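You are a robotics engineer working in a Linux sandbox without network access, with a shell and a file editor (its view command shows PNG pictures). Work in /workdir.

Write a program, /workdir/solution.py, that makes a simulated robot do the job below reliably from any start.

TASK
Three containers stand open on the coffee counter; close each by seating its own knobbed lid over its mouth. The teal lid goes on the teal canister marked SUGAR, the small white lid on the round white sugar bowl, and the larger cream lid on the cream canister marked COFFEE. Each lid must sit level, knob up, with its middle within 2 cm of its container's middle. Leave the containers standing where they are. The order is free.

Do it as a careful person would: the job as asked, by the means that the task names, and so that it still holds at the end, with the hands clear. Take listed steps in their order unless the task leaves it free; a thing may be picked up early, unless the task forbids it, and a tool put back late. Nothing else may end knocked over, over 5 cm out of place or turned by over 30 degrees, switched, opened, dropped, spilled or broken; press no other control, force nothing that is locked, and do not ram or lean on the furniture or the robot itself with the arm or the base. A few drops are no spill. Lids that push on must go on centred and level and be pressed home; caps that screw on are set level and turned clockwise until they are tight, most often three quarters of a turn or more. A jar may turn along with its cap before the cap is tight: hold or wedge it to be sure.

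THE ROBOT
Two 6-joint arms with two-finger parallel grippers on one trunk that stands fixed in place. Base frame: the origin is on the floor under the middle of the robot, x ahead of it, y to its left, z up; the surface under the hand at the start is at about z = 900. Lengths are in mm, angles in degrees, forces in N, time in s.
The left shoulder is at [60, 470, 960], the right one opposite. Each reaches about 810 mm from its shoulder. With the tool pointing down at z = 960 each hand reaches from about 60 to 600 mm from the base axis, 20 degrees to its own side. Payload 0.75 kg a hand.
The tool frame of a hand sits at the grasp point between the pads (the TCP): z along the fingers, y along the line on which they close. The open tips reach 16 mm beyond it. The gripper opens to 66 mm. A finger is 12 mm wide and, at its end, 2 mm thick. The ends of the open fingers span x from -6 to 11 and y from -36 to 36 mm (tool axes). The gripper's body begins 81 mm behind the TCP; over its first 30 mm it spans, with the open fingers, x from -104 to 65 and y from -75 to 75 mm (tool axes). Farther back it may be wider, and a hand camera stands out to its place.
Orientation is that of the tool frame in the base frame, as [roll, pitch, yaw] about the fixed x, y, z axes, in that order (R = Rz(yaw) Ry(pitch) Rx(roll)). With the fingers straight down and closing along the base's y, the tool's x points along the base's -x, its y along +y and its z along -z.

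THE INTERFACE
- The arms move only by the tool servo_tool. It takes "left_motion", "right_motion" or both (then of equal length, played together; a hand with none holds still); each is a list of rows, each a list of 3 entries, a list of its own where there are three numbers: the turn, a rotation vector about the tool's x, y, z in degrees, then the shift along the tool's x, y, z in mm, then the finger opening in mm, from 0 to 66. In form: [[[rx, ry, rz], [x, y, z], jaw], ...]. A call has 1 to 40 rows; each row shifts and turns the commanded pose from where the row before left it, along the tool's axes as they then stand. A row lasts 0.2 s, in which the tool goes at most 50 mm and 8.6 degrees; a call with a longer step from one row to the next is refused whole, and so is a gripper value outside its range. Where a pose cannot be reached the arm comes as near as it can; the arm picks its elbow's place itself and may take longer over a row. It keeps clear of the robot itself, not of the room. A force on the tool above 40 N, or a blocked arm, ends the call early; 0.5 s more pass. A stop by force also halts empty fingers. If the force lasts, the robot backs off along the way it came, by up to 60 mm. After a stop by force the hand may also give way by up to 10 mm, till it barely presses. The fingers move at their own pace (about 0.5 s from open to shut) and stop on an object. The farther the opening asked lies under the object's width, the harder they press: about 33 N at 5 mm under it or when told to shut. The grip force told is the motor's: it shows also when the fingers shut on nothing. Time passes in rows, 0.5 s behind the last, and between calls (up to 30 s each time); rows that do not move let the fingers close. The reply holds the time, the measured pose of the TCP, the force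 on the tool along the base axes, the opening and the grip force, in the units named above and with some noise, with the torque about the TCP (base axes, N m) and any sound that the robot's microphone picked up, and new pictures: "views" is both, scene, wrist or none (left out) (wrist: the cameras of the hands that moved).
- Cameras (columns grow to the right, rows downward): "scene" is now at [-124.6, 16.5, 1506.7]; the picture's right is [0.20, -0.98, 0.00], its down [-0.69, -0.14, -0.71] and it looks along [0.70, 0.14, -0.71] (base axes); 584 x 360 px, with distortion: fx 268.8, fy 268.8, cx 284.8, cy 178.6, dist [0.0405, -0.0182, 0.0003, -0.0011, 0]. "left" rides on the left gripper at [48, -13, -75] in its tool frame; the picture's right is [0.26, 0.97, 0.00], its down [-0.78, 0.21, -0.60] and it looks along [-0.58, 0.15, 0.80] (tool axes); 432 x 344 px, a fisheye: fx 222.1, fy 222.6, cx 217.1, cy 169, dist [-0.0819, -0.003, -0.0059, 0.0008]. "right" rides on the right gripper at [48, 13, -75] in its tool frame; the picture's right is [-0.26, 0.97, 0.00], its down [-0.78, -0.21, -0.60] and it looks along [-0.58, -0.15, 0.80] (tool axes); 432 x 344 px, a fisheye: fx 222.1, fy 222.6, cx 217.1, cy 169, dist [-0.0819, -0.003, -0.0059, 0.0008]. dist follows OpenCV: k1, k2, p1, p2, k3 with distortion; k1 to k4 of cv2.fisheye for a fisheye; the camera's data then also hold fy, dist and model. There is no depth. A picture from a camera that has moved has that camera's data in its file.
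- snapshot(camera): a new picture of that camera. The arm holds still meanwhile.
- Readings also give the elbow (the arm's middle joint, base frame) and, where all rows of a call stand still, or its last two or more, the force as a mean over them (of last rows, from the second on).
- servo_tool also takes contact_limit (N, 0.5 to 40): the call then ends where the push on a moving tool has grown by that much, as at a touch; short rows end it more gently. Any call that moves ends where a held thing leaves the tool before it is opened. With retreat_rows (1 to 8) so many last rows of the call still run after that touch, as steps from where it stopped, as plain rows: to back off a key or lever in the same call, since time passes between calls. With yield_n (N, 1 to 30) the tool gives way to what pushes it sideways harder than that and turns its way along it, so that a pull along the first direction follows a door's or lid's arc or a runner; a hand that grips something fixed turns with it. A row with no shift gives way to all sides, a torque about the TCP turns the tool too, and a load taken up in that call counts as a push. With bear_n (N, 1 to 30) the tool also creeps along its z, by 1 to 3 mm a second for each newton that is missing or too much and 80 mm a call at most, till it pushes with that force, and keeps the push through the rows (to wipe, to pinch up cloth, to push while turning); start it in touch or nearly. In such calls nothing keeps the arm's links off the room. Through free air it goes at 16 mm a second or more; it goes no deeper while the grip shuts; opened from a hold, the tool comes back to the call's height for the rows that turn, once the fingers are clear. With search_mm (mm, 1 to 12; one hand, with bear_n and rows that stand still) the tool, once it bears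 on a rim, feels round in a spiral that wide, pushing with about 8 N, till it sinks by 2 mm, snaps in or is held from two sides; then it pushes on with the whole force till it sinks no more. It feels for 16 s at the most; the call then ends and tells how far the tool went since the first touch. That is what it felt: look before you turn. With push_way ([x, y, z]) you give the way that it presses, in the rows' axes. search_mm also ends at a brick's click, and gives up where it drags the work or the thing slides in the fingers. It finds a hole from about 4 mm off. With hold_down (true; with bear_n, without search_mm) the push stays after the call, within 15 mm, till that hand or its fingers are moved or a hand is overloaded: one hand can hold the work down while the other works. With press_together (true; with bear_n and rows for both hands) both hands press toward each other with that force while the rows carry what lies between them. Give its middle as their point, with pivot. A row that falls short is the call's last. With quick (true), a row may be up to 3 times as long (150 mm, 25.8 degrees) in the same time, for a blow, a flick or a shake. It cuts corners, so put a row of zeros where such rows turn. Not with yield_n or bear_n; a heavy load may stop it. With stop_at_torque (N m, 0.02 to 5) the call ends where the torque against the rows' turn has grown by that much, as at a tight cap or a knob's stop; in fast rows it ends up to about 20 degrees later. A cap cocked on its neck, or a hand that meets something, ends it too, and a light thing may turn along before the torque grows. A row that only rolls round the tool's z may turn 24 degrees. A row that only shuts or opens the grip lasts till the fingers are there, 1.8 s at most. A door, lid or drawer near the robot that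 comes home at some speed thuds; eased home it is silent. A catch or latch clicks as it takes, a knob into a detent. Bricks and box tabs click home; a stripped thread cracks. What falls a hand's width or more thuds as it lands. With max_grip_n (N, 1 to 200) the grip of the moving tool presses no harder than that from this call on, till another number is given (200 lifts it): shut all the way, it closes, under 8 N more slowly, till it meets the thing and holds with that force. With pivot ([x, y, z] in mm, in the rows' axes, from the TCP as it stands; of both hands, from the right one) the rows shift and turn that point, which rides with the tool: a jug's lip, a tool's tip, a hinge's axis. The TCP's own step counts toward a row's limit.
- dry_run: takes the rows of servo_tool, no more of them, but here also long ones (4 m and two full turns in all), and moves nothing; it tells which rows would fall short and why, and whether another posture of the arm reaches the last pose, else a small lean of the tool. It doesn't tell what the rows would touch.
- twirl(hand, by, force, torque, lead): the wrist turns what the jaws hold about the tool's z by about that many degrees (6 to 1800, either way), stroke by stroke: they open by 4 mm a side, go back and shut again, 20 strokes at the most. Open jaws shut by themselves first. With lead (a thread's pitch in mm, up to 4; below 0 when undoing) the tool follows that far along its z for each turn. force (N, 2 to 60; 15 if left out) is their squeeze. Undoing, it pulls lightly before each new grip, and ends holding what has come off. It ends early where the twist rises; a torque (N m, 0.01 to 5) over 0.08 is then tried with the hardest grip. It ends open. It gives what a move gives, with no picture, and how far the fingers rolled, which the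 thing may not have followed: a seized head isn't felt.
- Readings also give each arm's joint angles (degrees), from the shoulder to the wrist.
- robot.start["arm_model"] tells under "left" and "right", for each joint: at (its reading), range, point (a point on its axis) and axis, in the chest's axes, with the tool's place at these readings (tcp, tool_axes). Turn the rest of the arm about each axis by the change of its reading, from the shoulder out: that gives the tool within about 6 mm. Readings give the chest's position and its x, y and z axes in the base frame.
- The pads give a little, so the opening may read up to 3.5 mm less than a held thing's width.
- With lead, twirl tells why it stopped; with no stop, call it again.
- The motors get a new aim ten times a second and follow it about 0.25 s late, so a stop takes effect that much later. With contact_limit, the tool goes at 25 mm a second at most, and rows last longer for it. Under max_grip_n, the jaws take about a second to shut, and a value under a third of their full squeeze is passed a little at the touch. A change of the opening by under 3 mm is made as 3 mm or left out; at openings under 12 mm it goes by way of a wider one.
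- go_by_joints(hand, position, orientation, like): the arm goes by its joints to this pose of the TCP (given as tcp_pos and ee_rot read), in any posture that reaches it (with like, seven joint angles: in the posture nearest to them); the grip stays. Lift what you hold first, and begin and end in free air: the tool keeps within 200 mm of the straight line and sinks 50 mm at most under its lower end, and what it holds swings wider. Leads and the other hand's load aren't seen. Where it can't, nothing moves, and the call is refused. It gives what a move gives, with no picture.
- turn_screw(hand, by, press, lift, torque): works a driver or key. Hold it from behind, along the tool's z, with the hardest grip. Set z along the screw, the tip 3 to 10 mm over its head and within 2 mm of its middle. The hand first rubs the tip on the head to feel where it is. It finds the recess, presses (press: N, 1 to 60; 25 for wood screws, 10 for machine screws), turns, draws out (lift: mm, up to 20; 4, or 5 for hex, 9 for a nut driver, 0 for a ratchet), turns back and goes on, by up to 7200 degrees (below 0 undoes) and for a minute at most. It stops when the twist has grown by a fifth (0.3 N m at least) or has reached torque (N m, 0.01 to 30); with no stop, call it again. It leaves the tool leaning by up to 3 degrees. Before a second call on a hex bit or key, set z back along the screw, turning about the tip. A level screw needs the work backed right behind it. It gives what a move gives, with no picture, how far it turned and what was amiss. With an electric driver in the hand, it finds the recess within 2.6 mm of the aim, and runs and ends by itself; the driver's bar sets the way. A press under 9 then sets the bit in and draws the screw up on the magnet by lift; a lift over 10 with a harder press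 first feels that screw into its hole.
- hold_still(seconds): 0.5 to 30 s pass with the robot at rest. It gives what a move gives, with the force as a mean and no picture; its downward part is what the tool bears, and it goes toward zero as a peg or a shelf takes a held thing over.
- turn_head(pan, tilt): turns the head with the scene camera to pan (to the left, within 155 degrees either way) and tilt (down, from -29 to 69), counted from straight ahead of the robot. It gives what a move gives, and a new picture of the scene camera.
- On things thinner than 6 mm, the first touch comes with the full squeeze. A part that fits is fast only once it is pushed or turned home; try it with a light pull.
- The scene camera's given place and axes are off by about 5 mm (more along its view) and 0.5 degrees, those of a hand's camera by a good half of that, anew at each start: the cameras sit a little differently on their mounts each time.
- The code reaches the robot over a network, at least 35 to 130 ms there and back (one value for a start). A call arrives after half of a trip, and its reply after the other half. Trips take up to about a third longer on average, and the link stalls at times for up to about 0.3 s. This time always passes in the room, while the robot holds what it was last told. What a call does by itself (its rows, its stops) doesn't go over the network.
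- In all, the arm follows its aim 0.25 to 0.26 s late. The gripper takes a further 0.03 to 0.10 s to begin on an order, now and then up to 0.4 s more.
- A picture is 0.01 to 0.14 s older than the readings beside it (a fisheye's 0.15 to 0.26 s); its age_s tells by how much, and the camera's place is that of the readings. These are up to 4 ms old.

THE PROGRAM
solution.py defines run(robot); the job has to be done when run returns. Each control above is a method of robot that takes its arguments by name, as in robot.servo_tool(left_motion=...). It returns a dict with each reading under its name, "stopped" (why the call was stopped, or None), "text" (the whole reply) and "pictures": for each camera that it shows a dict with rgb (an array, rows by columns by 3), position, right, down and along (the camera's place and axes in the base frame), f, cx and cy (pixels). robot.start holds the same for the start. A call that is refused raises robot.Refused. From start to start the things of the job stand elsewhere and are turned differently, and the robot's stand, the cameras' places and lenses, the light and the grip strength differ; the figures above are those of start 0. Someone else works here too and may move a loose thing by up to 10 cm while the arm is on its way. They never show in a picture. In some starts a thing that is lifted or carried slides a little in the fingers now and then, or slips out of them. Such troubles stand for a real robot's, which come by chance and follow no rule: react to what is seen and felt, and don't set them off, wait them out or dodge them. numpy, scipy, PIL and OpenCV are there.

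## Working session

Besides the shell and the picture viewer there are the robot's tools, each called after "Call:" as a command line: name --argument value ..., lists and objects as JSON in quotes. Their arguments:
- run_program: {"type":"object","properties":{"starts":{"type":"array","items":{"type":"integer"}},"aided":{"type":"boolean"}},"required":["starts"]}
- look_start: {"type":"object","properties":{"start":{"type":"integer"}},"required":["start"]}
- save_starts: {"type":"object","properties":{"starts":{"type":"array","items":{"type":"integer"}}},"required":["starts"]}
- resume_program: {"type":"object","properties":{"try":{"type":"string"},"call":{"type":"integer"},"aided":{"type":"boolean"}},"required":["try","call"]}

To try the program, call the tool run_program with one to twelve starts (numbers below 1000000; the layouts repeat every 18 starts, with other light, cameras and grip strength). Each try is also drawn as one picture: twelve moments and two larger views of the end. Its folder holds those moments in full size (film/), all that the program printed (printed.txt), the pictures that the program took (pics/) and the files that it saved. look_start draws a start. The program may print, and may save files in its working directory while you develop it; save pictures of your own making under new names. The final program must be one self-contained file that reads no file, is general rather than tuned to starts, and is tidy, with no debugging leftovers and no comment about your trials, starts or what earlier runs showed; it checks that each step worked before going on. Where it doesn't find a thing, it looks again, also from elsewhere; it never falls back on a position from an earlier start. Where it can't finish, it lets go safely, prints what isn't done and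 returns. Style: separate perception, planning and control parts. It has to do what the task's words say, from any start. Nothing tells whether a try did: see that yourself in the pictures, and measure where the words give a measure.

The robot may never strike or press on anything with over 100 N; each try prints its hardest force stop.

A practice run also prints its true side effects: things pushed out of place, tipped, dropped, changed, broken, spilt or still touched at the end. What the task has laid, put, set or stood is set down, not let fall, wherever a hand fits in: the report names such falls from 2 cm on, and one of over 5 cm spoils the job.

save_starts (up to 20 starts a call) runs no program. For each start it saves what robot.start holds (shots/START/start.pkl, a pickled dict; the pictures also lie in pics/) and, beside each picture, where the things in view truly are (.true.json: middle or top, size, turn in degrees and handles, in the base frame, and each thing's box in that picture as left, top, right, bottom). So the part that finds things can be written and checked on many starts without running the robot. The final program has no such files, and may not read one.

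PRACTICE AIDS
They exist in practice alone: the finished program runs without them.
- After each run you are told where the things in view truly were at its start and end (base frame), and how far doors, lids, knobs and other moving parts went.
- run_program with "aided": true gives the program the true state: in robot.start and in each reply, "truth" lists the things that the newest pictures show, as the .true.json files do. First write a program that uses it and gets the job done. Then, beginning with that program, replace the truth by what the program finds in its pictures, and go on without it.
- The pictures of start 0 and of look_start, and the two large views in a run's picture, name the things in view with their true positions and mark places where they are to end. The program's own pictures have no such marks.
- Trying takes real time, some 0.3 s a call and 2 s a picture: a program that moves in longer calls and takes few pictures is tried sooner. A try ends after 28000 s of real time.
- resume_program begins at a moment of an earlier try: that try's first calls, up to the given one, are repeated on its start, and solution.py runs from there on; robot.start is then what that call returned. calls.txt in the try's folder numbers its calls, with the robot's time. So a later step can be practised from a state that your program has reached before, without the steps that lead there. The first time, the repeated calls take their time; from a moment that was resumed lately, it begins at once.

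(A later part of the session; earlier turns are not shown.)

Call:
run_program --starts '[2025,2026,2027,2028,2029,2030,2031,2032,2033]'

```text
start 2025: the program ran to its end; ended at 257 s after 153 calls; force stops 0; side effects: none; picture: runs/026_start2025/film.png
truly, at the start (base frame, mm): lid middle [320.0, 200.0, 922.0], turned -90.0 degrees; canister middle [363.0, -6.0, 945.0], turned 58.0 degrees; sugar bowl lid middle [283.0, -169.0, 918.0], turned -122.0 degrees; sugar bowl middle [498.0, -55.0, 932.0], turned -171.0 degrees; lid middle [320.0, -300.0, 922.0], turned -90.0 degrees; canister middle [485.0, -198.0, 945.0], turned 156.0 degrees; milk jug middle [515.0, 237.0, 955.0], turned -118.0 degrees; bar cloth middle [568.0, -353.0, 901.0], its own corners [[489.0, -268.0, 901.0], [484.0, -427.0, 901.0], [643.0, -434.0, 903.0], [648.0, -275.0, 901.0]], 100% lying open; steam wand middle [657.0, 254.0, 1097.0], turned to -0.0 degrees (shut 0.0, open 45.0); two-cup button middle [649.0, 274.0, 1180.0], slid to -0.0 (shut 0.0, open 2.0); blue latte cup middle [526.0, 384.0, 932.0], turned 110.0 degrees; one-cup button middle [649.0, 305.0, 1180.0], slid to -0.0 (shut 0.0, open 2.0)
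truly, at the end (base frame, mm): lid middle [365.0, -6.0, 997.0], turned -103.0 degrees; canister middle [366.0, -6.0, 945.0], turned 58.0 degrees; sugar bowl lid middle [500.0, -54.0, 976.0], turned -131.0 degrees; sugar bowl middle [499.0, -54.0, 932.0], turned -171.0 degrees; lid middle [488.0, -202.0, 998.0], turned -89.0 degrees; canister middle [488.0, -202.0, 945.0], turned 156.0 degrees; blue latte cup middle [526.0, 384.0, 932.0], turned 110.0 degrees; grind button middle [646.0, 424.0, 1168.0], slid to -0.0 (shut 0.0, open 2.0); milk jug middle [515.0, 237.0, 955.0], turned -118.0 degrees; dose dial middle [643.0, 381.0, 1176.0], turned to 60.0 degrees (shut 0.0, open 60.0); power button middle [652.0, 424.0, 1192.0], slid to -0.0 (shut 0.0, open 2.0); bar cloth middle [568.0, -353.0, 901.0], its own corners [[489.0, -268.0, 901.0], [484.0, -427.0, 901.0], [643.0, -434.0, 903.0], [648.0, -275.0, 901.0]], 100% lying open; program button middle [649.0, 336.0, 1180.0], slid to -0.0 (shut 0.0, open 2.0); one-cup button middle [649.0, 305.0, 1180.0], slid to -0.0 (shut 0.0, open 2.0); portafilter middle [635.0, 336.0, 1104.0], turned -104.0 degrees; two-cup button middle [649.0, 274.0, 1180.0], slid to -0.0 (shut 0.0, open 2.0)
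truly, parts that move: steam wand turns from 0 (shut) to 45 (open) degrees: -0 at the start, -0 to -0 on the way, -0 at the end; two-cup button slides from 0 (shut) to 2 (open) mm: -0 at the start, -0 to -0 on the way, -0 at the end; one-cup button slides from 0 (shut) to 2 (open) mm: -0 at the start, -0 to -0 on the way, -0 at the end; grind button slides from 0 (shut) to 2 (open) mm: -0 at the start, -0 to -0 on the way, -0 at the end; dose dial turns from 0 (shut) to 60 (open) degrees: 60 at the start, 60 to 60 on the way, 60 at the end; power button slides from 0 (shut) to 2 (open) mm: -0 at the start, -0 to -0 on the way, -0 at the end; program button slides from 0 (shut) to 2 (open) mm: -0 at the start, -0 to -0 on the way, -0 at the end; steam dial turns from 0 (shut) to 60 (open) degrees: 0 at the start, 0 to 0 on the way, 0 at the end

start 2026: the program ran to its end; ended at 260 s after 162 calls; force stops 0; side effects: none; picture: runs/026_start2026/film.png
truly, at the start (base frame, mm): lid middle [320.0, 250.0, 922.0], turned -90.0 degrees; canister middle [466.0, 129.0, 945.0], turned -27.0 degrees; sugar bowl lid middle [280.0, 79.0, 918.0], turned 26.0 degrees; sugar bowl middle [421.0, -23.0, 932.0], turned 143.0 degrees; lid middle [320.0, -250.0, 922.0], turned -90.0 degrees; canister middle [410.0, -160.0, 945.0], turned -90.0 degrees; milk jug middle [515.0, 286.0, 955.0], turned -118.0 degrees; bar cloth middle [568.0, -303.0, 901.0], its own corners [[489.0, -218.0, 901.0], [484.0, -377.0, 901.0], [643.0, -384.0, 903.0], [648.0, -225.0, 901.0]], 100% lying open; steam wand middle [657.0, 303.0, 1097.0], turned to -0.0 degrees (shut 0.0, open 45.0); two-cup button middle [649.0, 324.0, 1180.0], slid to -0.0 (shut 0.0, open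 2.0)
truly, at the end (base frame, mm): lid middle [466.0, 128.0, 998.0], turned -90.0 degrees; canister middle [466.0, 128.0, 945.0], turned -27.0 degrees; sugar bowl lid middle [421.0, -24.0, 976.0], turned 32.0 degrees; sugar bowl middle [421.0, -23.0, 932.0], turned 143.0 degrees; lid middle [408.0, -157.0, 998.0], turned -90.0 degrees; canister middle [408.0, -157.0, 945.0], turned -90.0 degrees; blue latte cup middle [526.0, 434.0, 932.0], turned 110.0 degrees; milk jug middle [515.0, 286.0, 955.0], turned -118.0 degrees; grind button middle [646.0, 474.0, 1168.0], slid to -0.0 (shut 0.0, open 2.0); dose dial middle [643.0, 431.0, 1176.0], turned to 60.0 degrees (shut 0.0, open 60.0); power button middle [652.0, 474.0, 1192.0], slid to -0.0 (shut 0.0, open 2.0); program button middle [649.0, 386.0, 1180.0], slid to -0.0 (shut 0.0, open 2.0); one-cup button middle [649.0, 355.0, 1180.0], slid to -0.0 (shut 0.0, open 2.0); two-cup button middle [649.0, 324.0, 1180.0], slid to -0.0 (shut 0.0, open 2.0); bar cloth middle [568.0, -303.0, 901.0], its own corners [[489.0, -218.0, 901.0], [484.0, -377.0, 901.0], [643.0, -384.0, 903.0], [648.0, -225.0, 901.0]], 100% lying open; portafilter middle [635.0, 386.0, 1104.0], turned -104.0 degrees
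truly, parts that move: steam wand turns from 0 (shut) to 45 (open) degrees: -0 at the start, -0 to -0 on the way, -0 at the end; two-cup button slides from 0 (shut) to 2 (open) mm: -0 at the start, -0 to -0 on the way, -0 at the end; grind button slides from 0 (shut) to 2 (open) mm: -0 at the start, -0 to -0 on the way, -0 at the end; dose dial turns from 0 (shut) to 60 (open) degrees: 60 at the start, 60 to 60 on the way, 60 at the end; power button slides from 0 (shut) to 2 (open) mm: -0 at the start, -0 to -0 on the way, -0 at the end; program button slides from 0 (shut) to 2 (open) mm: -0 at the start, -0 to -0 on the way, -0 at the end; one-cup button slides from 0 (shut) to 2 (open) mm: -0 at the start, -0 to -0 on the way, -0 at the end; steam dial turns from 0 (shut) to 60 (open) degrees: 0 at the start, 0 to 0 on the way, 0 at the end

start 2027: the program ran to its end; ended at 251 s after 161 calls; force stops 0; side effects: none; picture: runs/026_start2027/film.png
truly, at the start (base frame, mm): lid middle [320.0, 150.0, 922.0], turned -90.0 degrees; canister middle [421.0, 32.0, 945.0], turned 171.0 degrees; sugar bowl lid middle [354.0, -103.0, 918.0], turned 7.0 degrees; sugar bowl middle [483.0, -111.0, 932.0], turned -41.0 degrees; lid middle [320.0, -350.0, 922.0], turned -90.0 degrees; canister middle [461.0, -268.0, 945.0], turned 179.0 degrees; blue latte cup middle [526.0, 334.0, 932.0], turned 110.0 degrees; grind button middle [646.0, 374.0, 1168.0], slid to -0.0 (shut 0.0, open 2.0); power button middle [652.0, 374.0, 1192.0], slid to -0.0 (shut 0.0, open 2.0); dose dial middle [643.0, 331.0, 1176.0], turned to 60.0 degrees (shut 0.0, open 60.0); program button middle [649.0, 286.0, 1180.0], slid to -0.0 (shut 0.0, open 2.0); one-cup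 button middle [649.0, 255.0, 1180.0], slid to -0.0 (shut 0.0, open 2.0); milk jug middle [515.0, 187.0, 955.0], turned -118.0 degrees; tumbler middle [635.0, 560.0, 946.0], turned -90.0 degrees; portafilter middle [635.0, 286.0, 1104.0], turned -104.0 degrees; bar cloth middle [568.0, -403.0, 901.0], its own corners [[489.0, -318.0, 901.0], [484.0, -477.0, 901.0], [643.0, -484.0, 903.0], [648.0, -325.0, 901.0]], 100% lying open
truly, at the end (base frame, mm): lid middle [420.0, 30.0, 997.0], turned -88.0 degrees; canister middle [419.0, 29.0, 945.0], turned 171.0 degrees; sugar bowl lid middle [484.0, -109.0, 976.0], turned -3.0 degrees; sugar bowl middle [485.0, -110.0, 932.0], turned -41.0 degrees; lid middle [460.0, -264.0, 998.0], turned -88.0 degrees; canister middle [460.0, -264.0, 945.0], turned 179.0 degrees; blue latte cup middle [526.0, 334.0, 932.0], turned 110.0 degrees; bar cloth middle [568.0, -403.0, 901.0], its own corners [[489.0, -318.0, 901.0], [484.0, -477.0, 901.0], [643.0, -484.0, 903.0], [648.0, -325.0, 901.0]], 100% lying open; grind button middle [646.0, 374.0, 1168.0], slid to -0.0 (shut 0.0, open 2.0); power button middle [652.0, 374.0, 1192.0], slid to -0.0 (shut 0.0, open 2.0); dose dial middle [643.0, 331.0, 1176.0], turned to 60.0 degrees (shut 0.0, open 60.0); milk jug middle [515.0, 187.0, 955.0], turned -118.0 degrees; program button middle [649.0, 286.0, 1180.0], slid to -0.0 (shut 0.0, open 2.0); tumbler middle [635.0, 560.0, 946.0], turned -90.0 degrees; one-cup button middle [649.0, 255.0, 1180.0], slid to -0.0 (shut 0.0, open 2.0); portafilter middle [635.0, 286.0, 1104.0], turned -104.0 degrees
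truly, parts that move: grind button slides from 0 (shut) to 2 (open) mm: -0 at the start, -0 to -0 on the way, -0 at the end; power button slides from 0 (shut) to 2 (open) mm: -0 at the start, -0 to -0 on the way, -0 at the end; dose dial turns from 0 (shut) to 60 (open) degrees: 60 at the start, 60 to 60 on the way, 60 at the end; program button slides from 0 (shut) to 2 (open) mm: -0 at the start, -0 to -0 on the way, -0 at the end; one-cup button slides from 0 (shut) to 2 (open) mm: -0 at the start, -0 to -0 on the way, -0 at the end; steam wand turns from 0 (shut) to 45 (open) degrees: -0 at the start, -0 to -0 on the way, -0 at the end; steam dial turns from 0 (shut) to 60 (open) degrees: 0 at the start, 0 to 0 on the way, 0 at the end; top coffee cabinet drawer slides from 0 (shut) to 475 (open) mm: 0 at the start, 0 to 0 on the way, 0 at the end

start 2028: the program ran to its end; ended at 235 s after 149 calls; force stops 0; side effects: none; picture: runs/026_start2028/film.png
truly, at the start (base frame, mm): lid middle [370.0, 150.0, 922.0], turned -90.0 degrees; canister middle [460.0, 60.0, 945.0], turned -90.0 degrees; sugar bowl lid middle [323.0, -167.0, 918.0], turned 14.0 degrees; sugar bowl middle [531.0, -88.0, 932.0], turned -115.0 degrees; lid middle [370.0, -350.0, 922.0], turned -90.0 degrees; canister middle [523.0, -252.0, 945.0], turned -8.0 degrees; blue latte cup middle [576.0, 334.0, 932.0], turned 110.0 degrees; grind button middle [696.0, 374.0, 1168.0], slid to -0.0 (shut 0.0, open 2.0); power button middle [702.0, 374.0, 1192.0], slid to -0.0 (shut 0.0, open 2.0); dose dial middle [693.0, 331.0, 1176.0], turned to 60.0 degrees (shut 0.0, open 60.0); tumbler middle [685.0, 560.0, 946.0], turned -90.0 degrees; program button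 middle [699.0, 286.0, 1180.0], slid to -0.0 (shut 0.0, open 2.0); milk jug middle [565.0, 186.0, 955.0], turned -118.0 degrees; one-cup button middle [699.0, 255.0, 1180.0], slid to -0.0 (shut 0.0, open 2.0); drip tray middle [724.0, 331.0, 935.0], turned -90.0 degrees; portafilter middle [685.0, 286.0, 1104.0], turned -104.0 degrees
truly, at the end (base frame, mm): lid middle [465.0, 59.0, 998.0], turned -90.0 degrees; canister middle [465.0, 59.0, 945.0], turned -90.0 degrees; sugar bowl lid middle [532.0, -87.0, 976.0], turned 4.0 degrees; sugar bowl middle [532.0, -87.0, 932.0], turned -114.0 degrees; lid middle [521.0, -250.0, 998.0], turned -86.0 degrees; canister middle [521.0, -250.0, 945.0], turned -8.0 degrees; blue latte cup middle [576.0, 334.0, 932.0], turned 110.0 degrees; bar cloth middle [618.0, -403.0, 901.0], its own corners [[539.0, -318.0, 901.0], [534.0, -477.0, 901.0], [693.0, -484.0, 903.0], [698.0, -325.0, 901.0]], 100% lying open; grind button middle [696.0, 374.0, 1168.0], slid to -0.0 (shut 0.0, open 2.0); power button middle [702.0, 374.0, 1192.0], slid to -0.0 (shut 0.0, open 2.0); dose dial middle [693.0, 331.0, 1176.0], turned to 60.0 degrees (shut 0.0, open 60.0); milk jug middle [565.0, 186.0, 955.0], turned -118.0 degrees; program button middle [699.0, 286.0, 1180.0], slid to -0.0 (shut 0.0, open 2.0)
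truly, parts that move: grind button slides from 0 (shut) to 2 (open) mm: -0 at the start, -0 to -0 on the way, -0 at the end; power button slides from 0 (shut) to 2 (open) mm: -0 at the start, -0 to -0 on the way, -0 at the end; dose dial turns from 0 (shut) to 60 (open) degrees: 60 at the start, 60 to 60 on the way, 60 at the end; program button slides from 0 (shut) to 2 (open) mm: -0 at the start, -0 to -0 on the way, -0 at the end; one-cup button slides from 0 (shut) to 2 (open) mm: -0 at the start, -0 to -0 on the way, -0 at the end; steam wand turns from 0 (shut) to 45 (open) degrees: -0 at the start, -0 to -0 on the way, -0 at the end; two-cup button slides from 0 (shut) to 2 (open) mm: -0 at the start, -0 to -0 on the way, -0 at the end; steam dial turns from 0 (shut) to 60 (open) degrees: 0 at the start, 0 to 0 on the way, 0 at the end

start 2029: the program ran to its end; ended at 245 s after 147 calls; force stops 0; side effects: none; picture: runs/026_start2029/film.png
truly, at the start (base frame, mm): lid middle [370.0, 150.0, 922.0], turned -90.0 degrees; canister middle [460.0, 60.0, 945.0], turned -90.0 degrees; sugar bowl lid middle [334.0, -52.0, 918.0], turned -128.0 degrees; sugar bowl middle [543.0, -92.0, 932.0], turned 37.0 degrees; lid middle [370.0, -350.0, 922.0], turned -90.0 degrees; canister middle [500.0, -231.0, 945.0], turned 64.0 degrees; milk jug middle [565.0, 187.0, 955.0], turned -118.0 degrees; blue latte cup middle [576.0, 334.0, 932.0], turned 110.0 degrees; bar cloth middle [618.0, -403.0, 901.0], its own corners [[539.0, -318.0, 901.0], [534.0, -477.0, 901.0], [693.0, -484.0, 903.0], [698.0, -325.0, 901.0]], 100% lying open; steam wand middle [707.0, 204.0, 1097.0], turned to -0.0 degrees (shut 0.0, open 45.0)
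truly, at the end (base frame, mm): lid middle [460.0, 56.0, 998.0], turned -87.0 degrees; canister middle [460.0, 56.0, 945.0], turned -90.0 degrees; sugar bowl lid middle [544.0, -90.0, 976.0], turned -145.0 degrees; sugar bowl middle [544.0, -91.0, 932.0], turned 37.0 degrees; lid middle [503.0, -231.0, 998.0], turned -82.0 degrees; canister middle [503.0, -231.0, 945.0], turned 65.0 degrees; blue latte cup middle [576.0, 334.0, 932.0], turned 110.0 degrees; bar cloth middle [618.0, -403.0, 901.0], its own corners [[539.0, -318.0, 901.0], [534.0, -477.0, 901.0], [693.0, -484.0, 903.0], [698.0, -325.0, 901.0]], 100% lying open; grind button middle [696.0, 374.0, 1168.0], slid to -0.0 (shut 0.0, open 2.0); power button middle [702.0, 374.0, 1192.0], slid to -0.0 (shut 0.0, open 2.0); dose dial middle [693.0, 331.0, 1176.0], turned to 60.0 degrees (shut 0.0, open 60.0); milk jug middle [565.0, 187.0, 955.0], turned -118.0 degrees; tumbler middle [685.0, 560.0, 946.0], turned -90.0 degrees
truly, parts that move: steam wand turns from 0 (shut) to 45 (open) degrees: -0 at the start, -0 to -0 on the way, -0 at the end; grind button slides from 0 (shut) to 2 (open) mm: -0 at the start, -0 to -0 on the way, -0 at the end; power button slides from 0 (shut) to 2 (open) mm: -0 at the start, -0 to -0 on the way, -0 at the end; dose dial turns from 0 (shut) to 60 (open) degrees: 60 at the start, 60 to 60 on the way, 60 at the end; two-cup button slides from 0 (shut) to 2 (open) mm: -0 at the start, -0 to -0 on the way, -0 at the end; steam dial turns from 0 (shut) to 60 (open) degrees: 0 at the start, 0 to 0 on the way, 0 at the end; one-cup button slides from 0 (shut) to 2 (open) mm: -0 at the start, -0 to -0 on the way, -0 at the end; top coffee cabinet drawer slides from 0 (shut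) to 475 (open) mm: 0 at the start, 0 to 0 on the way, 0 at the end

start 2030: the program ran to its end; ended at 790 s after 360 calls; force stops 1, the hardest at 41 N; side effects: canister was pushed out of place; picture: runs/026_start2030/film.png
truly, at the start (base frame, mm): lid middle [370.0, 200.0, 922.0], turned -90.0 degrees; canister middle [401.0, 51.0, 945.0], turned -172.0 degrees; sugar bowl lid middle [327.0, -67.0, 918.0], turned -155.0 degrees; sugar bowl middle [555.0, -27.0, 932.0], turned -142.0 degrees; lid middle [370.0, -300.0, 922.0], turned -90.0 degrees; canister middle [509.0, -201.0, 945.0], turned -149.0 degrees; milk jug middle [565.0, 237.0, 955.0], turned -118.0 degrees; bar cloth middle [618.0, -353.0, 901.0], its own corners [[539.0, -268.0, 901.0], [534.0, -427.0, 901.0], [693.0, -434.0, 903.0], [698.0, -275.0, 901.0]], 100% lying open
truly, at the end (base frame, mm): lid middle [403.0, 51.0, 998.0], turned -101.0 degrees; canister middle [403.0, 51.0, 945.0], turned -173.0 degrees; sugar bowl lid middle [492.0, -34.0, 941.0], turned -171.0 degrees; sugar bowl middle [555.0, -27.0, 932.0], turned -142.0 degrees; lid middle [522.0, -152.0, 998.0], turned -85.0 degrees; canister middle [522.0, -152.0, 945.0], turned -153.0 degrees; blue latte cup middle [576.0, 384.0, 932.0], turned 110.0 degrees; milk jug middle [565.0, 237.0, 955.0], turned -118.0 degrees; grind button middle [696.0, 424.0, 1168.0], slid to -0.0 (shut 0.0, open 2.0); bar cloth middle [618.0, -353.0, 901.0], its own corners [[539.0, -268.0, 901.0], [534.0, -427.0, 901.0], [693.0, -434.0, 903.0], [698.0, -275.0, 901.0]], 100% lying open; dose dial middle [693.0, 381.0, 1176.0], turned to 60.0 degrees (shut 0.0, open 60.0); power button middle [702.0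, 424.0, 1192.0], slid to -0.0 (shut 0.0, open 2.0); program button middle [699.0, 336.0, 1180.0], slid to -0.0 (shut 0.0, open 2.0); one-cup button middle [699.0, 305.0, 1180.0], slid to -0.0 (shut 0.0, open 2.0)
truly, parts that move: grind button slides from 0 (shut) to 2 (open) mm: -0 at the start, -0 to -0 on the way, -0 at the end; dose dial turns from 0 (shut) to 60 (open) degrees: 60 at the start, 60 to 60 on the way, 60 at the end; power button slides from 0 (shut) to 2 (open) mm: -0 at the start, -0 to -0 on the way, -0 at the end; program button slides from 0 (shut) to 2 (open) mm: -0 at the start, -0 to -0 on the way, -0 at the end; one-cup button slides from 0 (shut) to 2 (open) mm: -0 at the start, -0 to -0 on the way, -0 at the end; steam wand turns from 0 (shut) to 45 (open) degrees: -0 at the start, -0 to -0 on the way, -0 at the end; two-cup button slides from 0 (shut) to 2 (open) mm: -0 at the start, -0 to -0 on the way, -0 at the end; steam dial turns from 0 (shut) to 60 (open) degrees: 0 at the start, 0 to 0 on the way, 0 at the end
sugar bowl: stopped in row 14 (right hand): the held thing left the tool; the commanded pose is now the measured one
sugar bowl: the white lid is not in the fingers
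sugar bowl: the sugar bowl is not found
sugar bowl: stopped in row 22 (right hand): the force on the tool passed its limit at 41 N (the readings are from after the stop); the commanded pose is now the measured one
sugar bowl: the white lid is not where it was
sugar bowl: the white lid is not where it was
sugar bowl: the white lid is not where it was
sugar bowl: the white lid is not in the fingers
sugar bowl: the white lid is not where it was
sugar bowl: the white lid is not where it was
Not done: the sugar bowl is not closed with the white lid.

start 2031: the program ran to its end; ended at 329 s after 191 calls; force stops 0; side effects: none; picture: runs/026_start2031/film.png
truly, at the start (base frame, mm): lid middle [320.0, 200.0, 922.0], turned -90.0 degrees; canister middle [442.0, 73.0, 945.0], turned -17.0 degrees; sugar bowl lid middle [280.0, -29.0, 918.0], turned -52.0 degrees; sugar bowl middle [470.0, -71.0, 932.0], turned -51.0 degrees; lid middle [320.0, -300.0, 922.0], turned -90.0 degrees; canister middle [410.0, -210.0, 945.0], turned -90.0 degrees; milk jug middle [515.0, 236.0, 955.0], turned -118.0 degrees; bar cloth middle [568.0, -353.0, 901.0], its own corners [[489.0, -268.0, 901.0], [484.0, -427.0, 901.0], [643.0, -434.0, 903.0], [648.0, -275.0, 901.0]], 100% lying open; steam wand middle [657.0, 253.0, 1097.0], turned to -0.0 degrees (shut 0.0, open 45.0); two-cup button middle [649.0, 274.0, 1180.0], slid to -0.0 (shut 0.0, open 2.0); blue latte cup middle [526.0, 384.0, 932.0], turned 110.0 degrees; one-cup button middle [649.0, 305.0, 1180.0], slid to -0.0 (shut 0.0, open 2.0)
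truly, at the end (base frame, mm): lid middle [440.0, 72.0, 997.0], turned -89.0 degrees; canister middle [440.0, 72.0, 945.0], turned -18.0 degrees; sugar bowl lid middle [471.0, -69.0, 976.0], turned -72.0 degrees; sugar bowl middle [471.0, -70.0, 932.0], turned -51.0 degrees; lid middle [413.0, -210.0, 997.0], turned -86.0 degrees; canister middle [414.0, -210.0, 945.0], turned -91.0 degrees; blue latte cup middle [526.0, 384.0, 932.0], turned 110.0 degrees; grind button middle [646.0, 424.0, 1168.0], slid to -0.0 (shut 0.0, open 2.0); dose dial middle [643.0, 381.0, 1176.0], turned to 60.0 degrees (shut 0.0, open 60.0); power button middle [652.0, 424.0, 1192.0], slid to -0.0 (shut 0.0, open 2.0); milk jug middle [515.0, 236.0, 955.0], turned -118.0 degrees; bar cloth middle [568.0, -353.0, 901.0], its own corners [[489.0, -268.0, 901.0], [484.0, -427.0, 901.0], [643.0, -434.0, 903.0], [648.0, -275.0, 901.0]], 100% lying open; program button middle [649.0, 336.0, 1180.0], slid to -0.0 (shut 0.0, open 2.0); one-cup button middle [649.0, 305.0, 1180.0], slid to -0.0 (shut 0.0, open 2.0); portafilter middle [635.0, 336.0, 1104.0], turned -104.0 degrees; two-cup button middle [649.0, 274.0, 1180.0], slid to -0.0 (shut 0.0, open 2.0)
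truly, parts that move: steam wand turns from 0 (shut) to 45 (open) degrees: -0 at the start, -0 to -0 on the way, -0 at the end; two-cup button slides from 0 (shut) to 2 (open) mm: -0 at the start, -0 to -0 on the way, -0 at the end; one-cup button slides from 0 (shut) to 2 (open) mm: -0 at the start, -0 to -0 on the way, -0 at the end; grind button slides from 0 (shut) to 2 (open) mm: -0 at the start, -0 to -0 on the way, -0 at the end; dose dial turns from 0 (shut) to 60 (open) degrees: 60 at the start, 60 to 60 on the way, 60 at the end; power button slides from 0 (shut) to 2 (open) mm: -0 at the start, -0 to -0 on the way, -0 at the end; program button slides from 0 (shut) to 2 (open) mm: -0 at the start, -0 to -0 on the way, -0 at the end; top coffee cabinet drawer slides from 0 (shut) to 475 (open) mm: 0 at the start, 0 to 0 on the way, 0 at the end
sugar bowl: stopped in row 7 (right hand): the held thing left the tool; the commanded pose is now the measured one

start 2032: the program ran to its end; ended at 984 s after 578 calls; force stops 0; side effects: canister was pushed out of place; picture: runs/026_start2032/film.png
truly, at the start (base frame, mm): lid middle [370.0, 350.0, 922.0], turned -90.0 degrees; canister middle [383.0, 186.0, 945.0], turned 165.0 degrees; sugar bowl lid middle [327.0, 42.0, 918.0], turned 68.0 degrees; sugar bowl middle [554.0, 52.0, 932.0], turned 90.0 degrees; lid middle [370.0, -150.0, 922.0], turned -90.0 degrees; canister middle [489.0, -62.0, 945.0], turned -81.0 degrees; milk jug middle [565.0, 387.0, 955.0], turned -118.0 degrees; bar cloth middle [618.0, -203.0, 901.0], its own corners [[539.0, -118.0, 901.0], [534.0, -277.0, 901.0], [693.0, -284.0, 903.0], [698.0, -125.0, 901.0]], 100% lying open
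truly, at the end (base frame, mm): lid middle [386.0, 187.0, 998.0], turned -109.0 degrees; canister middle [386.0, 187.0, 945.0], turned 165.0 degrees; sugar bowl lid middle [554.0, 53.0, 976.0], turned 25.0 degrees; sugar bowl middle [555.0, 54.0, 932.0], turned 90.0 degrees; lid middle [549.0, -85.0, 998.0], turned -78.0 degrees; canister middle [549.0, -85.0, 945.0], turned -102.0 degrees; milk jug middle [565.0, 387.0, 955.0], turned -118.0 degrees; blue latte cup middle [576.0, 534.0, 932.0], turned 110.0 degrees; dose dial middle [693.0, 531.0, 1176.0], turned to 60.0 degrees (shut 0.0, open 60.0); one-cup button middle [699.0, 455.0, 1180.0], slid to -0.0 (shut 0.0, open 2.0); program button middle [699.0, 486.0, 1180.0], slid to -0.0 (shut 0.0, open 2.0); two-cup button middle [699.0, 424.0, 1180.0], slid to -0.0 (shut 0.0, open 2.0); top coffee cabinet drawer middle [505.0, 450.0, 771.0], slid to 0.0 (shut 0.0, open 475.0); grind button middle [696.0, 574.0, 1168.0], slid to -0.0 (shut 0.0, open 2.0); steam wand middle [707.0, 404.0, 1097.0], turned to -0.0 degrees (shut 0.0, open 45.0); power button middle [702.0, 574.0, 1192.0], slid to -0.0 (shut 0.0, open 2.0)
truly, parts that move: dose dial turns from 0 (shut) to 60 (open) degrees: 60 at the start, 60 to 60 on the way, 60 at the end; program button slides from 0 (shut) to 2 (open) mm: -0 at the start, -0 to -0 on the way, -0 at the end; one-cup button slides from 0 (shut) to 2 (open) mm: -0 at the start, -0 to -0 on the way, -0 at the end; two-cup button slides from 0 (shut) to 2 (open) mm: -0 at the start, -0 to -0 on the way, -0 at the end; grind button slides from 0 (shut) to 2 (open) mm: -0 at the start, -0 to -0 on the way, -0 at the end; top coffee cabinet drawer slides from 0 (shut) to 475 (open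) mm: 0 at the start, 0 to 0 on the way, 0 at the end; steam wand turns from 0 (shut) to 45 (open) degrees: -0 at the start, -0 to -0 on the way, -0 at the end; power button slides from 0 (shut) to 2 (open) mm: -0 at the start, -0 to -0 on the way, -0 at the end
sugar bowl: the white lid is not where it was
sugar bowl: stopped in row 7 (left hand): the held thing left the tool; the commanded pose is now the measured one
sugar bowl: stopped in row 9 (left hand): the held thing left the tool; the commanded pose is now the measured one
COFFEE canister: the COFFEE canister has been moved
COFFEE canister: the fingers do not get round the knob
COFFEE canister: the right hand fell short
COFFEE canister: the cream lid does not sit right
COFFEE canister: the cream lid does not sit right
COFFEE canister: the cream lid does not sit right
COFFEE canister: the cream lid does not sit right
COFFEE canister: the cream lid does not sit right
COFFEE canister: the cream lid does not sit right
COFFEE canister: the cream lid does not sit right
Not done: the COFFEE canister is not closed with the cream lid.

start 2033: the program ran to its end; ended at 446 s after 242 calls; force stops 1, the hardest at 40 N; side effects: none; picture: runs/026_start2033/film.png
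truly, at the start (base frame, mm): lid middle [320.0, 200.0, 922.0], turned -90.0 degrees; canister middle [440.0, 69.0, 945.0], turned 169.0 degrees; sugar bowl lid middle [259.0, -50.0, 918.0], turned 149.0 degrees; sugar bowl middle [558.0, -29.0, 932.0], turned 94.0 degrees; lid middle [320.0, -300.0, 922.0], turned -90.0 degrees; canister middle [407.0, -119.0, 945.0], turned 118.0 degrees; milk jug middle [515.0, 237.0, 955.0], turned -118.0 degrees; bar cloth middle [568.0, -353.0, 901.0], its own corners [[489.0, -268.0, 901.0], [484.0, -427.0, 901.0], [643.0, -434.0, 903.0], [648.0, -275.0, 901.0]], 100% lying open; steam wand middle [657.0, 254.0, 1097.0], turned to -0.0 degrees (shut 0.0, open 45.0); two-cup button middle [649.0, 274.0, 1180.0], slid to -0.0 (shut 0.0, open 2.0); blue latte cup middle [526.0, 384.0, 932.0], turned 110.0 degrees; one-cup button middle [649.0, 305.0, 1180.0], slid to -0.0 (shut 0.0, open 2.0); top coffee cabinet drawer middle [455.0, 300.0, 771.0], slid to 0.0 (shut 0.0, open 475.0)
truly, at the end (base frame, mm): lid middle [443.0, 69.0, 998.0], turned -90.0 degrees; canister middle [443.0, 69.0, 945.0], turned 169.0 degrees; sugar bowl lid middle [559.0, -28.0, 976.0], turned 133.0 degrees; sugar bowl middle [558.0, -29.0, 932.0], turned 94.0 degrees; lid middle [408.0, -119.0, 999.0], turned -84.0 degrees; canister middle [407.0, -118.0, 945.0], turned 117.0 degrees; blue latte cup middle [526.0, 384.0, 932.0], turned 110.0 degrees; grind button middle [646.0, 424.0, 1168.0], slid to -0.0 (shut 0.0, open 2.0); dose dial middle [643.0, 381.0, 1176.0], turned to 60.0 degrees (shut 0.0, open 60.0); milk jug middle [515.0, 237.0, 955.0], turned -118.0 degrees; power button middle [652.0, 424.0, 1192.0], slid to -0.0 (shut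 0.0, open 2.0); bar cloth middle [568.0, -353.0, 901.0], its own corners [[489.0, -268.0, 901.0], [484.0, -427.0, 901.0], [643.0, -434.0, 903.0], [648.0, -275.0, 901.0]], 100% lying open; program button middle [649.0, 336.0, 1180.0], slid to -0.0 (shut 0.0, open 2.0); one-cup button middle [649.0, 305.0, 1180.0], slid to -0.0 (shut 0.0, open 2.0); portafilter middle [635.0, 336.0, 1104.0], turned -104.0 degrees; two-cup button middle [649.0, 274.0, 1180.0], slid to -0.0 (shut 0.0, open 2.0)
truly, parts that move: steam wand turns from 0 (shut) to 45 (open) degrees: -0 at the start, -0 to -0 on the way, -0 at the end; two-cup button slides from 0 (shut) to 2 (open) mm: -0 at the start, -0 to -0 on the way, -0 at the end; one-cup button slides from 0 (shut) to 2 (open) mm: -0 at the start, -0 to -0 on the way, -0 at the end; top coffee cabinet drawer slides from 0 (shut) to 475 (open) mm: 0 at the start, 0 to 0 on the way, 0 at the end; grind button slides from 0 (shut) to 2 (open) mm: -0 at the start, -0 to -0 on the way, -0 at the end; dose dial turns from 0 (shut) to 60 (open) degrees: 60 at the start, 60 to 60 on the way, 60 at the end; power button slides from 0 (shut) to 2 (open) mm: -0 at the start, -0 to -0 on the way, -0 at the end; program button slides from 0 (shut) to 2 (open) mm: -0 at the start, -0 to -0 on the way, -0 at the end
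sugar bowl: stopped in row 9 (right hand): the force on the tool passed its limit at 40 N (the readings are from after the stop); the commanded pose is now the measured one
sugar bowl: stopped in row 10 (right hand): the held thing left the tool; the commanded pose is now the measured one
COFFEE canister: stopped in row 4 (right hand): the held thing left the tool; the commanded pose is now the measured one
```

View /workdir/runs/026_start2030/film.png

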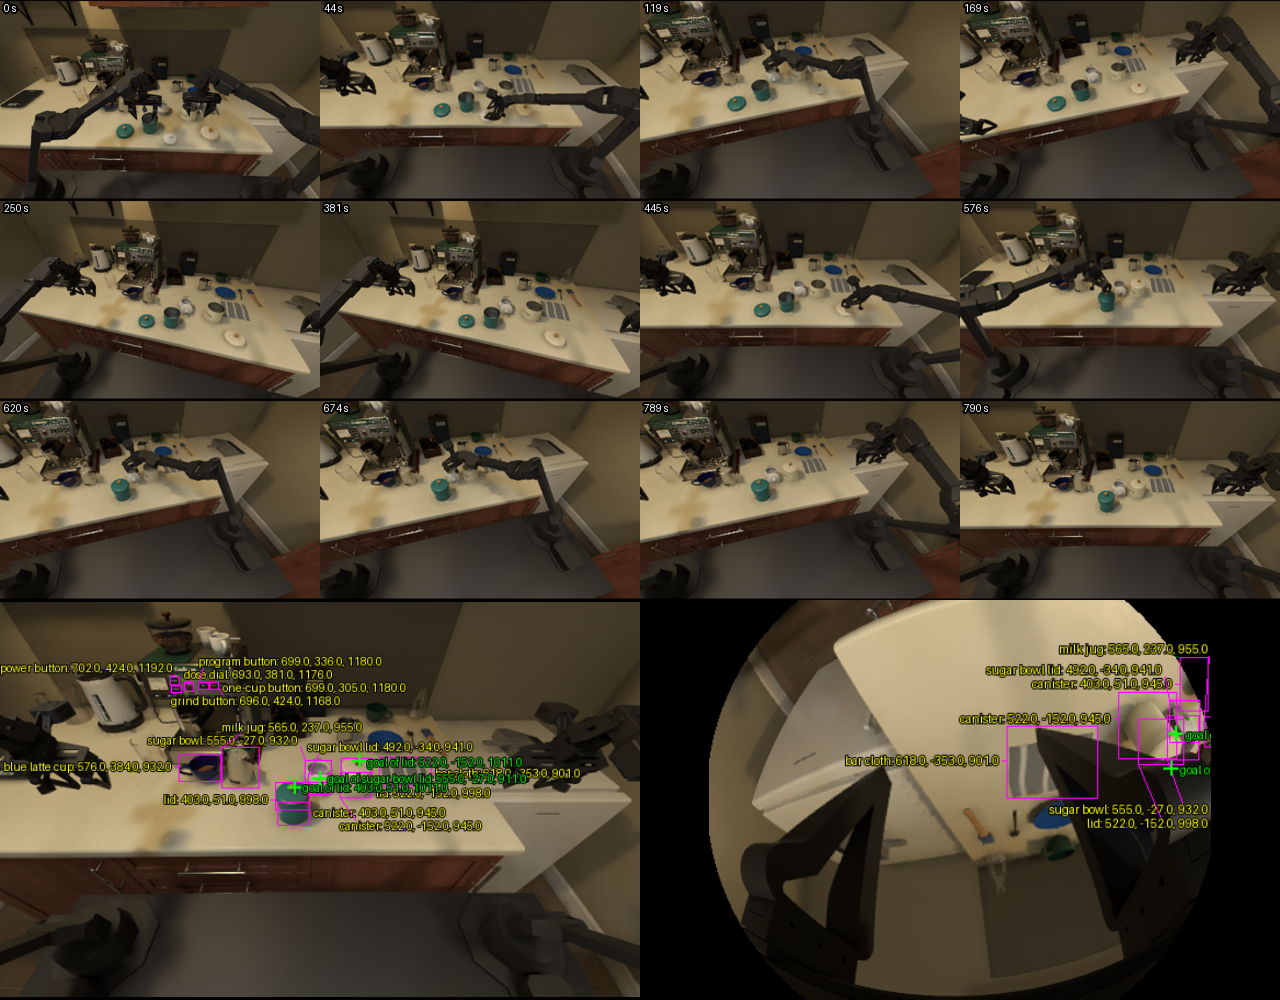

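```bash
cd /workdir && cat dev/v.sh dev/s.sh; awk '{printf "%s:%s:%s ", $1,$2,substr($4,1,2)} NR%14==0{print ""}' runs/026_start2030/calls.txt | sed -n 1,9p; echo; ls runs/026_start2030/pics | grep png | head -70 | sed 's/.png//' | tr '\n' ' '
```

```text
cd /workdir/runs; sed 's/ [0-9]\.[0-9]s//; s/  */ /g; s/\[ /[/g; s/locate //; s/array//' $1/dev.txt
cd /workdir/dev; for d in /workdir/runs/$1*; do d=$(basename $d); echo "== $d"; sh v.sh $d | grep -E "plan|gap (is_sunk [0-9-]\.|is_sunk -?[0-9]\.|is_sunk 1[0-9]\.|inspect)|PRINT|STOP|NONE|rest|Error|thud|reach|pop|snap" | sed 's/gap is_sunk/sunk/; s/gap inspect/insp/' | cut -c1-110 | tr '\n' '|' | sed 's/| *[0-9]* plan/\n  plan/g'; echo; done
1:5.2:se 2:6.1:go 3:10.3:se 4:11.1:go 5:12.3:tu 6:20.5:se 7:20.6:sn 8:23.8:se 9:23.9:sn 10:26.8:se 11:26.9:sn 12:32.0:se 13:32.1:sn 14:35.0:se 
15:35.1:sn 16:37.6:se 17:39.2:se 18:39.3:sn 19:41.2:se 20:42.6:se 21:43.8:se 22:43.9:sn 23:45.8:se 24:45.9:sn 25:49.0:se 26:49.1:sn 27:53.2:se 28:54.2:se 
29:56.2:se 30:58.2:se 31:64.4:se 32:65.2:go 33:66.3:tu 34:69.9:tu 35:71.4:tu 36:74.7:se 37:74.8:sn 38:78.8:se 39:78.9:sn 40:83.3:se 41:85.9:se 42:86.0:sn 
43:96.2:se 44:96.3:sn 45:103.8:se 46:103.9:sn 47:108.5:se 48:108.6:sn 49:112.0:se 50:112.1:sn 51:115.0:se 52:115.1:sn 53:118.6:se 54:120.6:se 55:120.7:sn 56:125.4:se 
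57:125.5:sn 58:128.4:se 59:128.5:sn 60:132.0:se 61:134.0:se 62:135.4:se 63:135.4:sn 64:137.6:se 65:138.9:se 66:140.1:se 67:140.2:sn 68:141.7:se 69:142.5:se 70:144.5:se 
71:146.7:se 72:151.5:se 73:152.8:tu 74:156.3:tu 75:157.7:tu 76:160.9:se 77:161.0:sn 78:164.6:se 79:164.6:sn 80:168.8:se 81:168.9:sn 82:172.8:se 83:172.9:sn 84:178.2:se 
85:185.2:se 86:185.3:sn 87:192.9:se 88:193.0:sn 89:199.3:se 90:200.7:tu 91:202.1:tu 92:208.3:se 93:208.4:sn 94:211.6:se 95:211.6:sn 96:215.8:se 97:215.8:sn 98:220.8:se 
99:220.9:sn 100:226.6:se 101:231.6:se 102:231.7:sn 103:237.4:se 104:238.6:tu 105:244.0:se 106:244.1:sn 107:248.7:se 108:249.9:tu 109:251.4:tu 110:254.8:se 111:254.9:sn 112:259.6:se 
113:259.7:sn 114:264.9:se 115:271.7:se 116:271.8:sn 117:279.7:se 118:279.8:sn 119:285.9:se 120:287.4:tu 121:288.8:tu 122:294.8:se 123:294.9:sn 124:298.2:se 125:298.3:sn 126:301.3:se 

000_left 000_right 000_scene 007_scene 010_right 012_right 015_right 018_right 020_right 024_right 029_right 031_right 034_right 043_scene 044_scene 045_scene 047_left 050_left 054_right 057_right 060_right 062_right 065_right 067_right 071_right 074_right 076_right 081_right 085_right 093_scene 094_scene 095_scene 097_left 099_left 102_left 104_left 108_right 111_right 113_scene 114_scene 116_right 118_right 121_right 123_right 127_left 129_scene 131_left 133_scene 134_scene 136_left 138_left 142_right 145_right 147_scene 148_scene 150_right 152_right 154_right 159_right 163_scene 165_left 167_scene 168_scene 170_left 173_right 177_left 180_right 184_scene 185_scene 187_right 
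```

```bash
cd /workdir/dev && cat > mo.py <<'E'
import sys,glob,cv2,numpy as np
d=sys.argv[1]; T=[]
for n in sys.argv[2:]:
    f=glob.glob(f'/workdir/runs/{d}/pics/{int(n):03d}_*.png')[0]; im=cv2.imread(f)
    if 'scene' in f: im=im[100:240,200:375]
    im=cv2.resize(im,(325,260),interpolation=cv2.INTER_CUBIC); im=(255*(im/255.)**0.75).astype(np.uint8)
    cv2.putText(im,f.split('/')[-1][:-4],(3,14),0,.5,(0,255,255),1); T.append(im)
while len(T)%4: T.append(0*T[0])
cv2.imwrite('/workdir/dev/mo.png',np.vstack([np.hstack(T[i:i+4]) for i in range(0,len(T),4)]))
E
python3 mo.py 026_start2030 43 47 50 54 57 60 62 74 85 93 113 163
```

```text
(no output)
```

View /workdir/dev/mo.png

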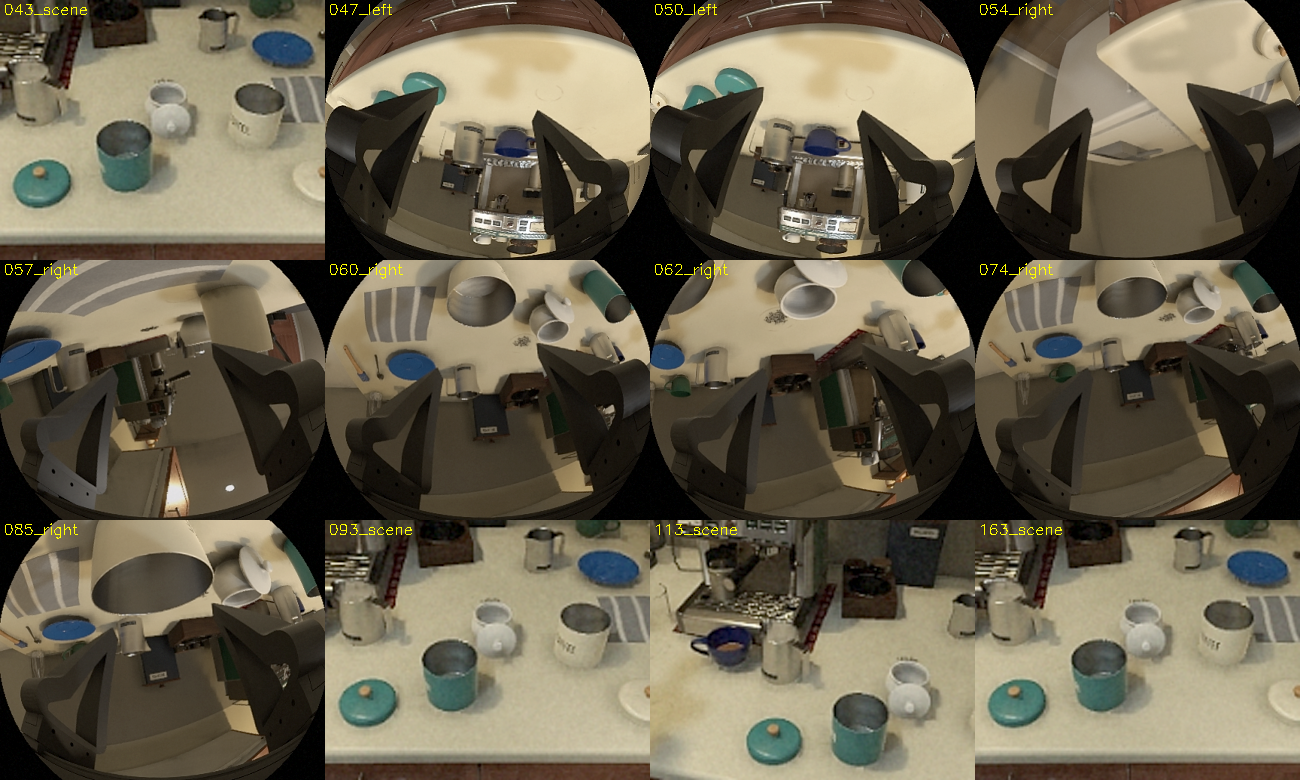

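```bash
cd /workdir; awk '{printf "%s:%s:%s ", $1,$2,substr($4,1,2)} NR%14==0{print ""}' runs/026_start2032/calls.txt | sed -n 8,18p; echo; ls runs/026_start2032/pics | grep png | sed -n 45,120p | sed 's/.png//; s/_scene/S/; s/_left/L/; s/_right/R/' | tr '\n' ' '; echo; echo;  awk '{printf "%s:%s:%s ", $1,$2,substr($4,1,2)} NR%14==0{print ""}' runs/026_start2033/calls.txt | sed -n '1,3p;10,14p'; ls runs/026_start2033/pics | grep png | sed 's/.png//; s/_scene/S/; s/_left/L/; s/_right/R/' | tr '\n' ' '
```

```text
99:212.4:sn 100:217.3:se 101:217.3:sn 102:220.4:se 103:220.5:sn 104:222.9:se 105:224.5:se 106:224.6:sn 107:226.4:se 108:227.8:se 109:227.8:sn 110:229.3:se 111:229.4:sn 112:232.4:se 
113:232.5:sn 114:236.2:se 115:236.2:sn 116:237.5:tu 117:237.6:sn 118:240.1:se 119:241.4:se 120:241.5:sn 121:243.4:se 122:244.7:se 123:246.1:se 124:247.5:se 125:248.9:se 126:250.2:se 
127:251.6:se 128:252.9:se 129:252.9:sn 130:254.5:se 131:255.6:se 132:257.8:se 133:259.3:se 134:259.4:sn 135:266.0:se 136:267.0:tu 137:274.5:se 138:274.6:sn 139:277.5:se 140:277.5:sn 
141:277.7:sn 142:282.0:se 143:282.0:sn 144:285.0:se 145:285.0:sn 146:286.7:se 147:286.8:sn 148:288.5:se 149:289.8:se 150:291.0:se 151:292.3:se 152:292.4:sn 153:294.9:se 154:294.9:sn 
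155:297.3:se 156:297.3:sn 157:297.5:sn 158:299.0:se 159:299.1:sn 160:302.6:se 161:302.7:sn 162:306.6:se 163:306.6:sn 164:308.1:tu 165:309.2:tu 166:312.0:se 167:312.1:sn 168:317.0:se 
169:317.1:sn 170:318.8:se 171:320.4:se 172:321.9:se 173:323.5:se 174:324.4:se 175:326.6:se 176:329.3:se 177:335.7:se 178:336.7:tu 179:343.8:se 180:343.9:sn 181:350.1:se 182:350.1:sn 
183:353.2:se 184:353.3:sn 185:356.2:se 186:356.2:sn 187:357.7:se 188:357.8:sn 189:362.5:se 190:362.6:sn 191:365.7:se 192:365.7:sn 193:367.4:se 194:369.0:se 195:369.0:sn 196:369.2:sn 
197:371.5:se 198:371.6:sn 199:373.1:se 200:373.1:sn 201:375.4:se 202:375.5:sn 203:377.6:se 204:377.7:sn 205:379.2:se 206:379.2:sn 207:381.4:se 208:381.4:sn 209:387.7:se 210:388.8:tu 
211:395.8:se 212:395.9:sn 213:402.0:se 214:402.0:sn 215:405.0:se 216:405.1:sn 217:407.9:se 218:408.0:sn 219:409.5:se 220:409.5:sn 221:414.2:se 222:414.4:sn 223:417.6:se 224:417.6:sn 
225:419.6:se 226:419.6:sn 227:421.5:se 228:421.6:sn 229:423.9:se 230:424.0:sn 231:426.1:se 232:426.2:sn 233:426.4:sn 234:427.8:se 235:427.9:sn 236:431.4:se 237:431.4:sn 238:435.7:se 
239:435.8:sn 240:437.2:tu 241:437.3:sn 242:437.8:sn 243:439.5:se 244:441.1:se 245:443.2:se 246:444.8:se 247:446.4:se 248:446.4:sn 249:449.1:se 250:449.1:sn 251:449.5:sn 252:451.6:se 

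137L 140L 142L 143S 144L 147L 157L 162L 165S 167R 169R 170R 173R 175R 177R 182R 184R 187R 188R 190R 192R 194R 195S 196S 198R 200R 210S 212R 214R 216R 219R 221R 223R 225R 228R 229R 231R 233R 236R 238R 240R 242R 244S 246R 248R 250R 252R 255R 257R 259R 261R 263R 265R 267R 268R 270R 273R 275R 276S 277R 278R 284R 286R 287R 292R 294R 295R 301R 303R 304R 316R 326S 328R 330R 332R 334R 

1:5.3:se 2:6.2:go 3:10.2:se 4:11.1:go 5:12.3:tu 6:20.6:se 7:20.8:sn 8:24.2:se 9:24.3:sn 10:26.8:se 11:28.7:se 12:28.8:sn 13:34.8:se 14:34.9:sn 
15:37.7:se 16:37.8:sn 17:40.5:se 18:42.2:se 19:42.3:sn 20:44.2:se 21:45.7:se 22:45.8:sn 23:47.3:se 24:47.4:sn 25:51.1:se 26:51.2:sn 27:57.1:se 28:57.2:sn 
29:58.7:tu 30:58.9:sn 31:61.7:se 32:62.9:tu 33:66.0:se 34:66.1:sn 35:72.6:se 36:72.7:sn 37:74.5:se 38:76.5:se 39:77.3:se 40:78.6:se 41:80.8:se 42:86.8:se 
127:256.6:sn 128:259.4:se 129:259.5:sn 130:262.2:se 131:264.4:se 132:265.9:se 133:266.0:sn 134:271.1:se 135:271.3:sn 136:274.1:se 137:274.2:sn 138:277.1:se 139:278.8:se 140:280.2:se 
141:280.3:sn 142:282.1:se 143:283.5:se 144:283.6:sn 145:285.2:se 146:285.4:sn 147:288.8:se 148:288.9:sn 149:293.5:se 150:293.6:sn 151:295.1:tu 152:295.3:sn 153:297.3:se 154:298.9:se 
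155:300.6:se 156:300.7:sn 157:302.7:se 158:304.1:se 159:305.6:se 160:307.0:se 161:308.4:se 162:310.1:se 163:311.0:se 164:312.0:se 165:314.2:se 166:318.9:se 167:319.7:go 168:320.9:tu 
169:327.6:se 170:327.7:sn 171:331.7:se 172:331.8:sn 173:334.6:se 174:334.7:sn 175:337.2:se 176:338.9:se 177:339.0:sn 178:340.9:se 179:342.4:se 180:342.5:sn 181:343.9:se 182:344.0:sn 
183:346.0:se 184:347.6:se 185:349.3:se 186:350.3:se 187:351.5:se 188:353.8:se 189:355.6:se 190:355.7:sn 191:361.5:se 192:362.6:tu 193:369.6:se 194:369.7:sn 195:372.9:se 196:373.0:sn 
000L 000R 000S 007S 010R 012R 016R 019R 021R 025R 029R 031R 034R 037R 038S 039R 041S 043R 046R 056S 059L 063R 066R 068R 071R 073R 076R 081R 087R 089R 098S 100L 105R 107R 109R 112R 114R 116R 120R 124R 126R 129R 131R 132S 133R 135R 145R 150R 153S 155R 157R 162R 164R 166R 171R 174R 176R 178R 181R 182S 183R 187R 200S 202R 204R 206R 210R 213R 215R 223R 226S 228L 230L 232L 234L 237L 242L 244L 246L 248L 250L 251S 252L 254L 263L 276L 278S 
```

```bash
cd /workdir/dev && python3 mo.py 026_start2032 7 165 167 169 173 177 190 195 210 244 278 326
```

```text
(no output)
```

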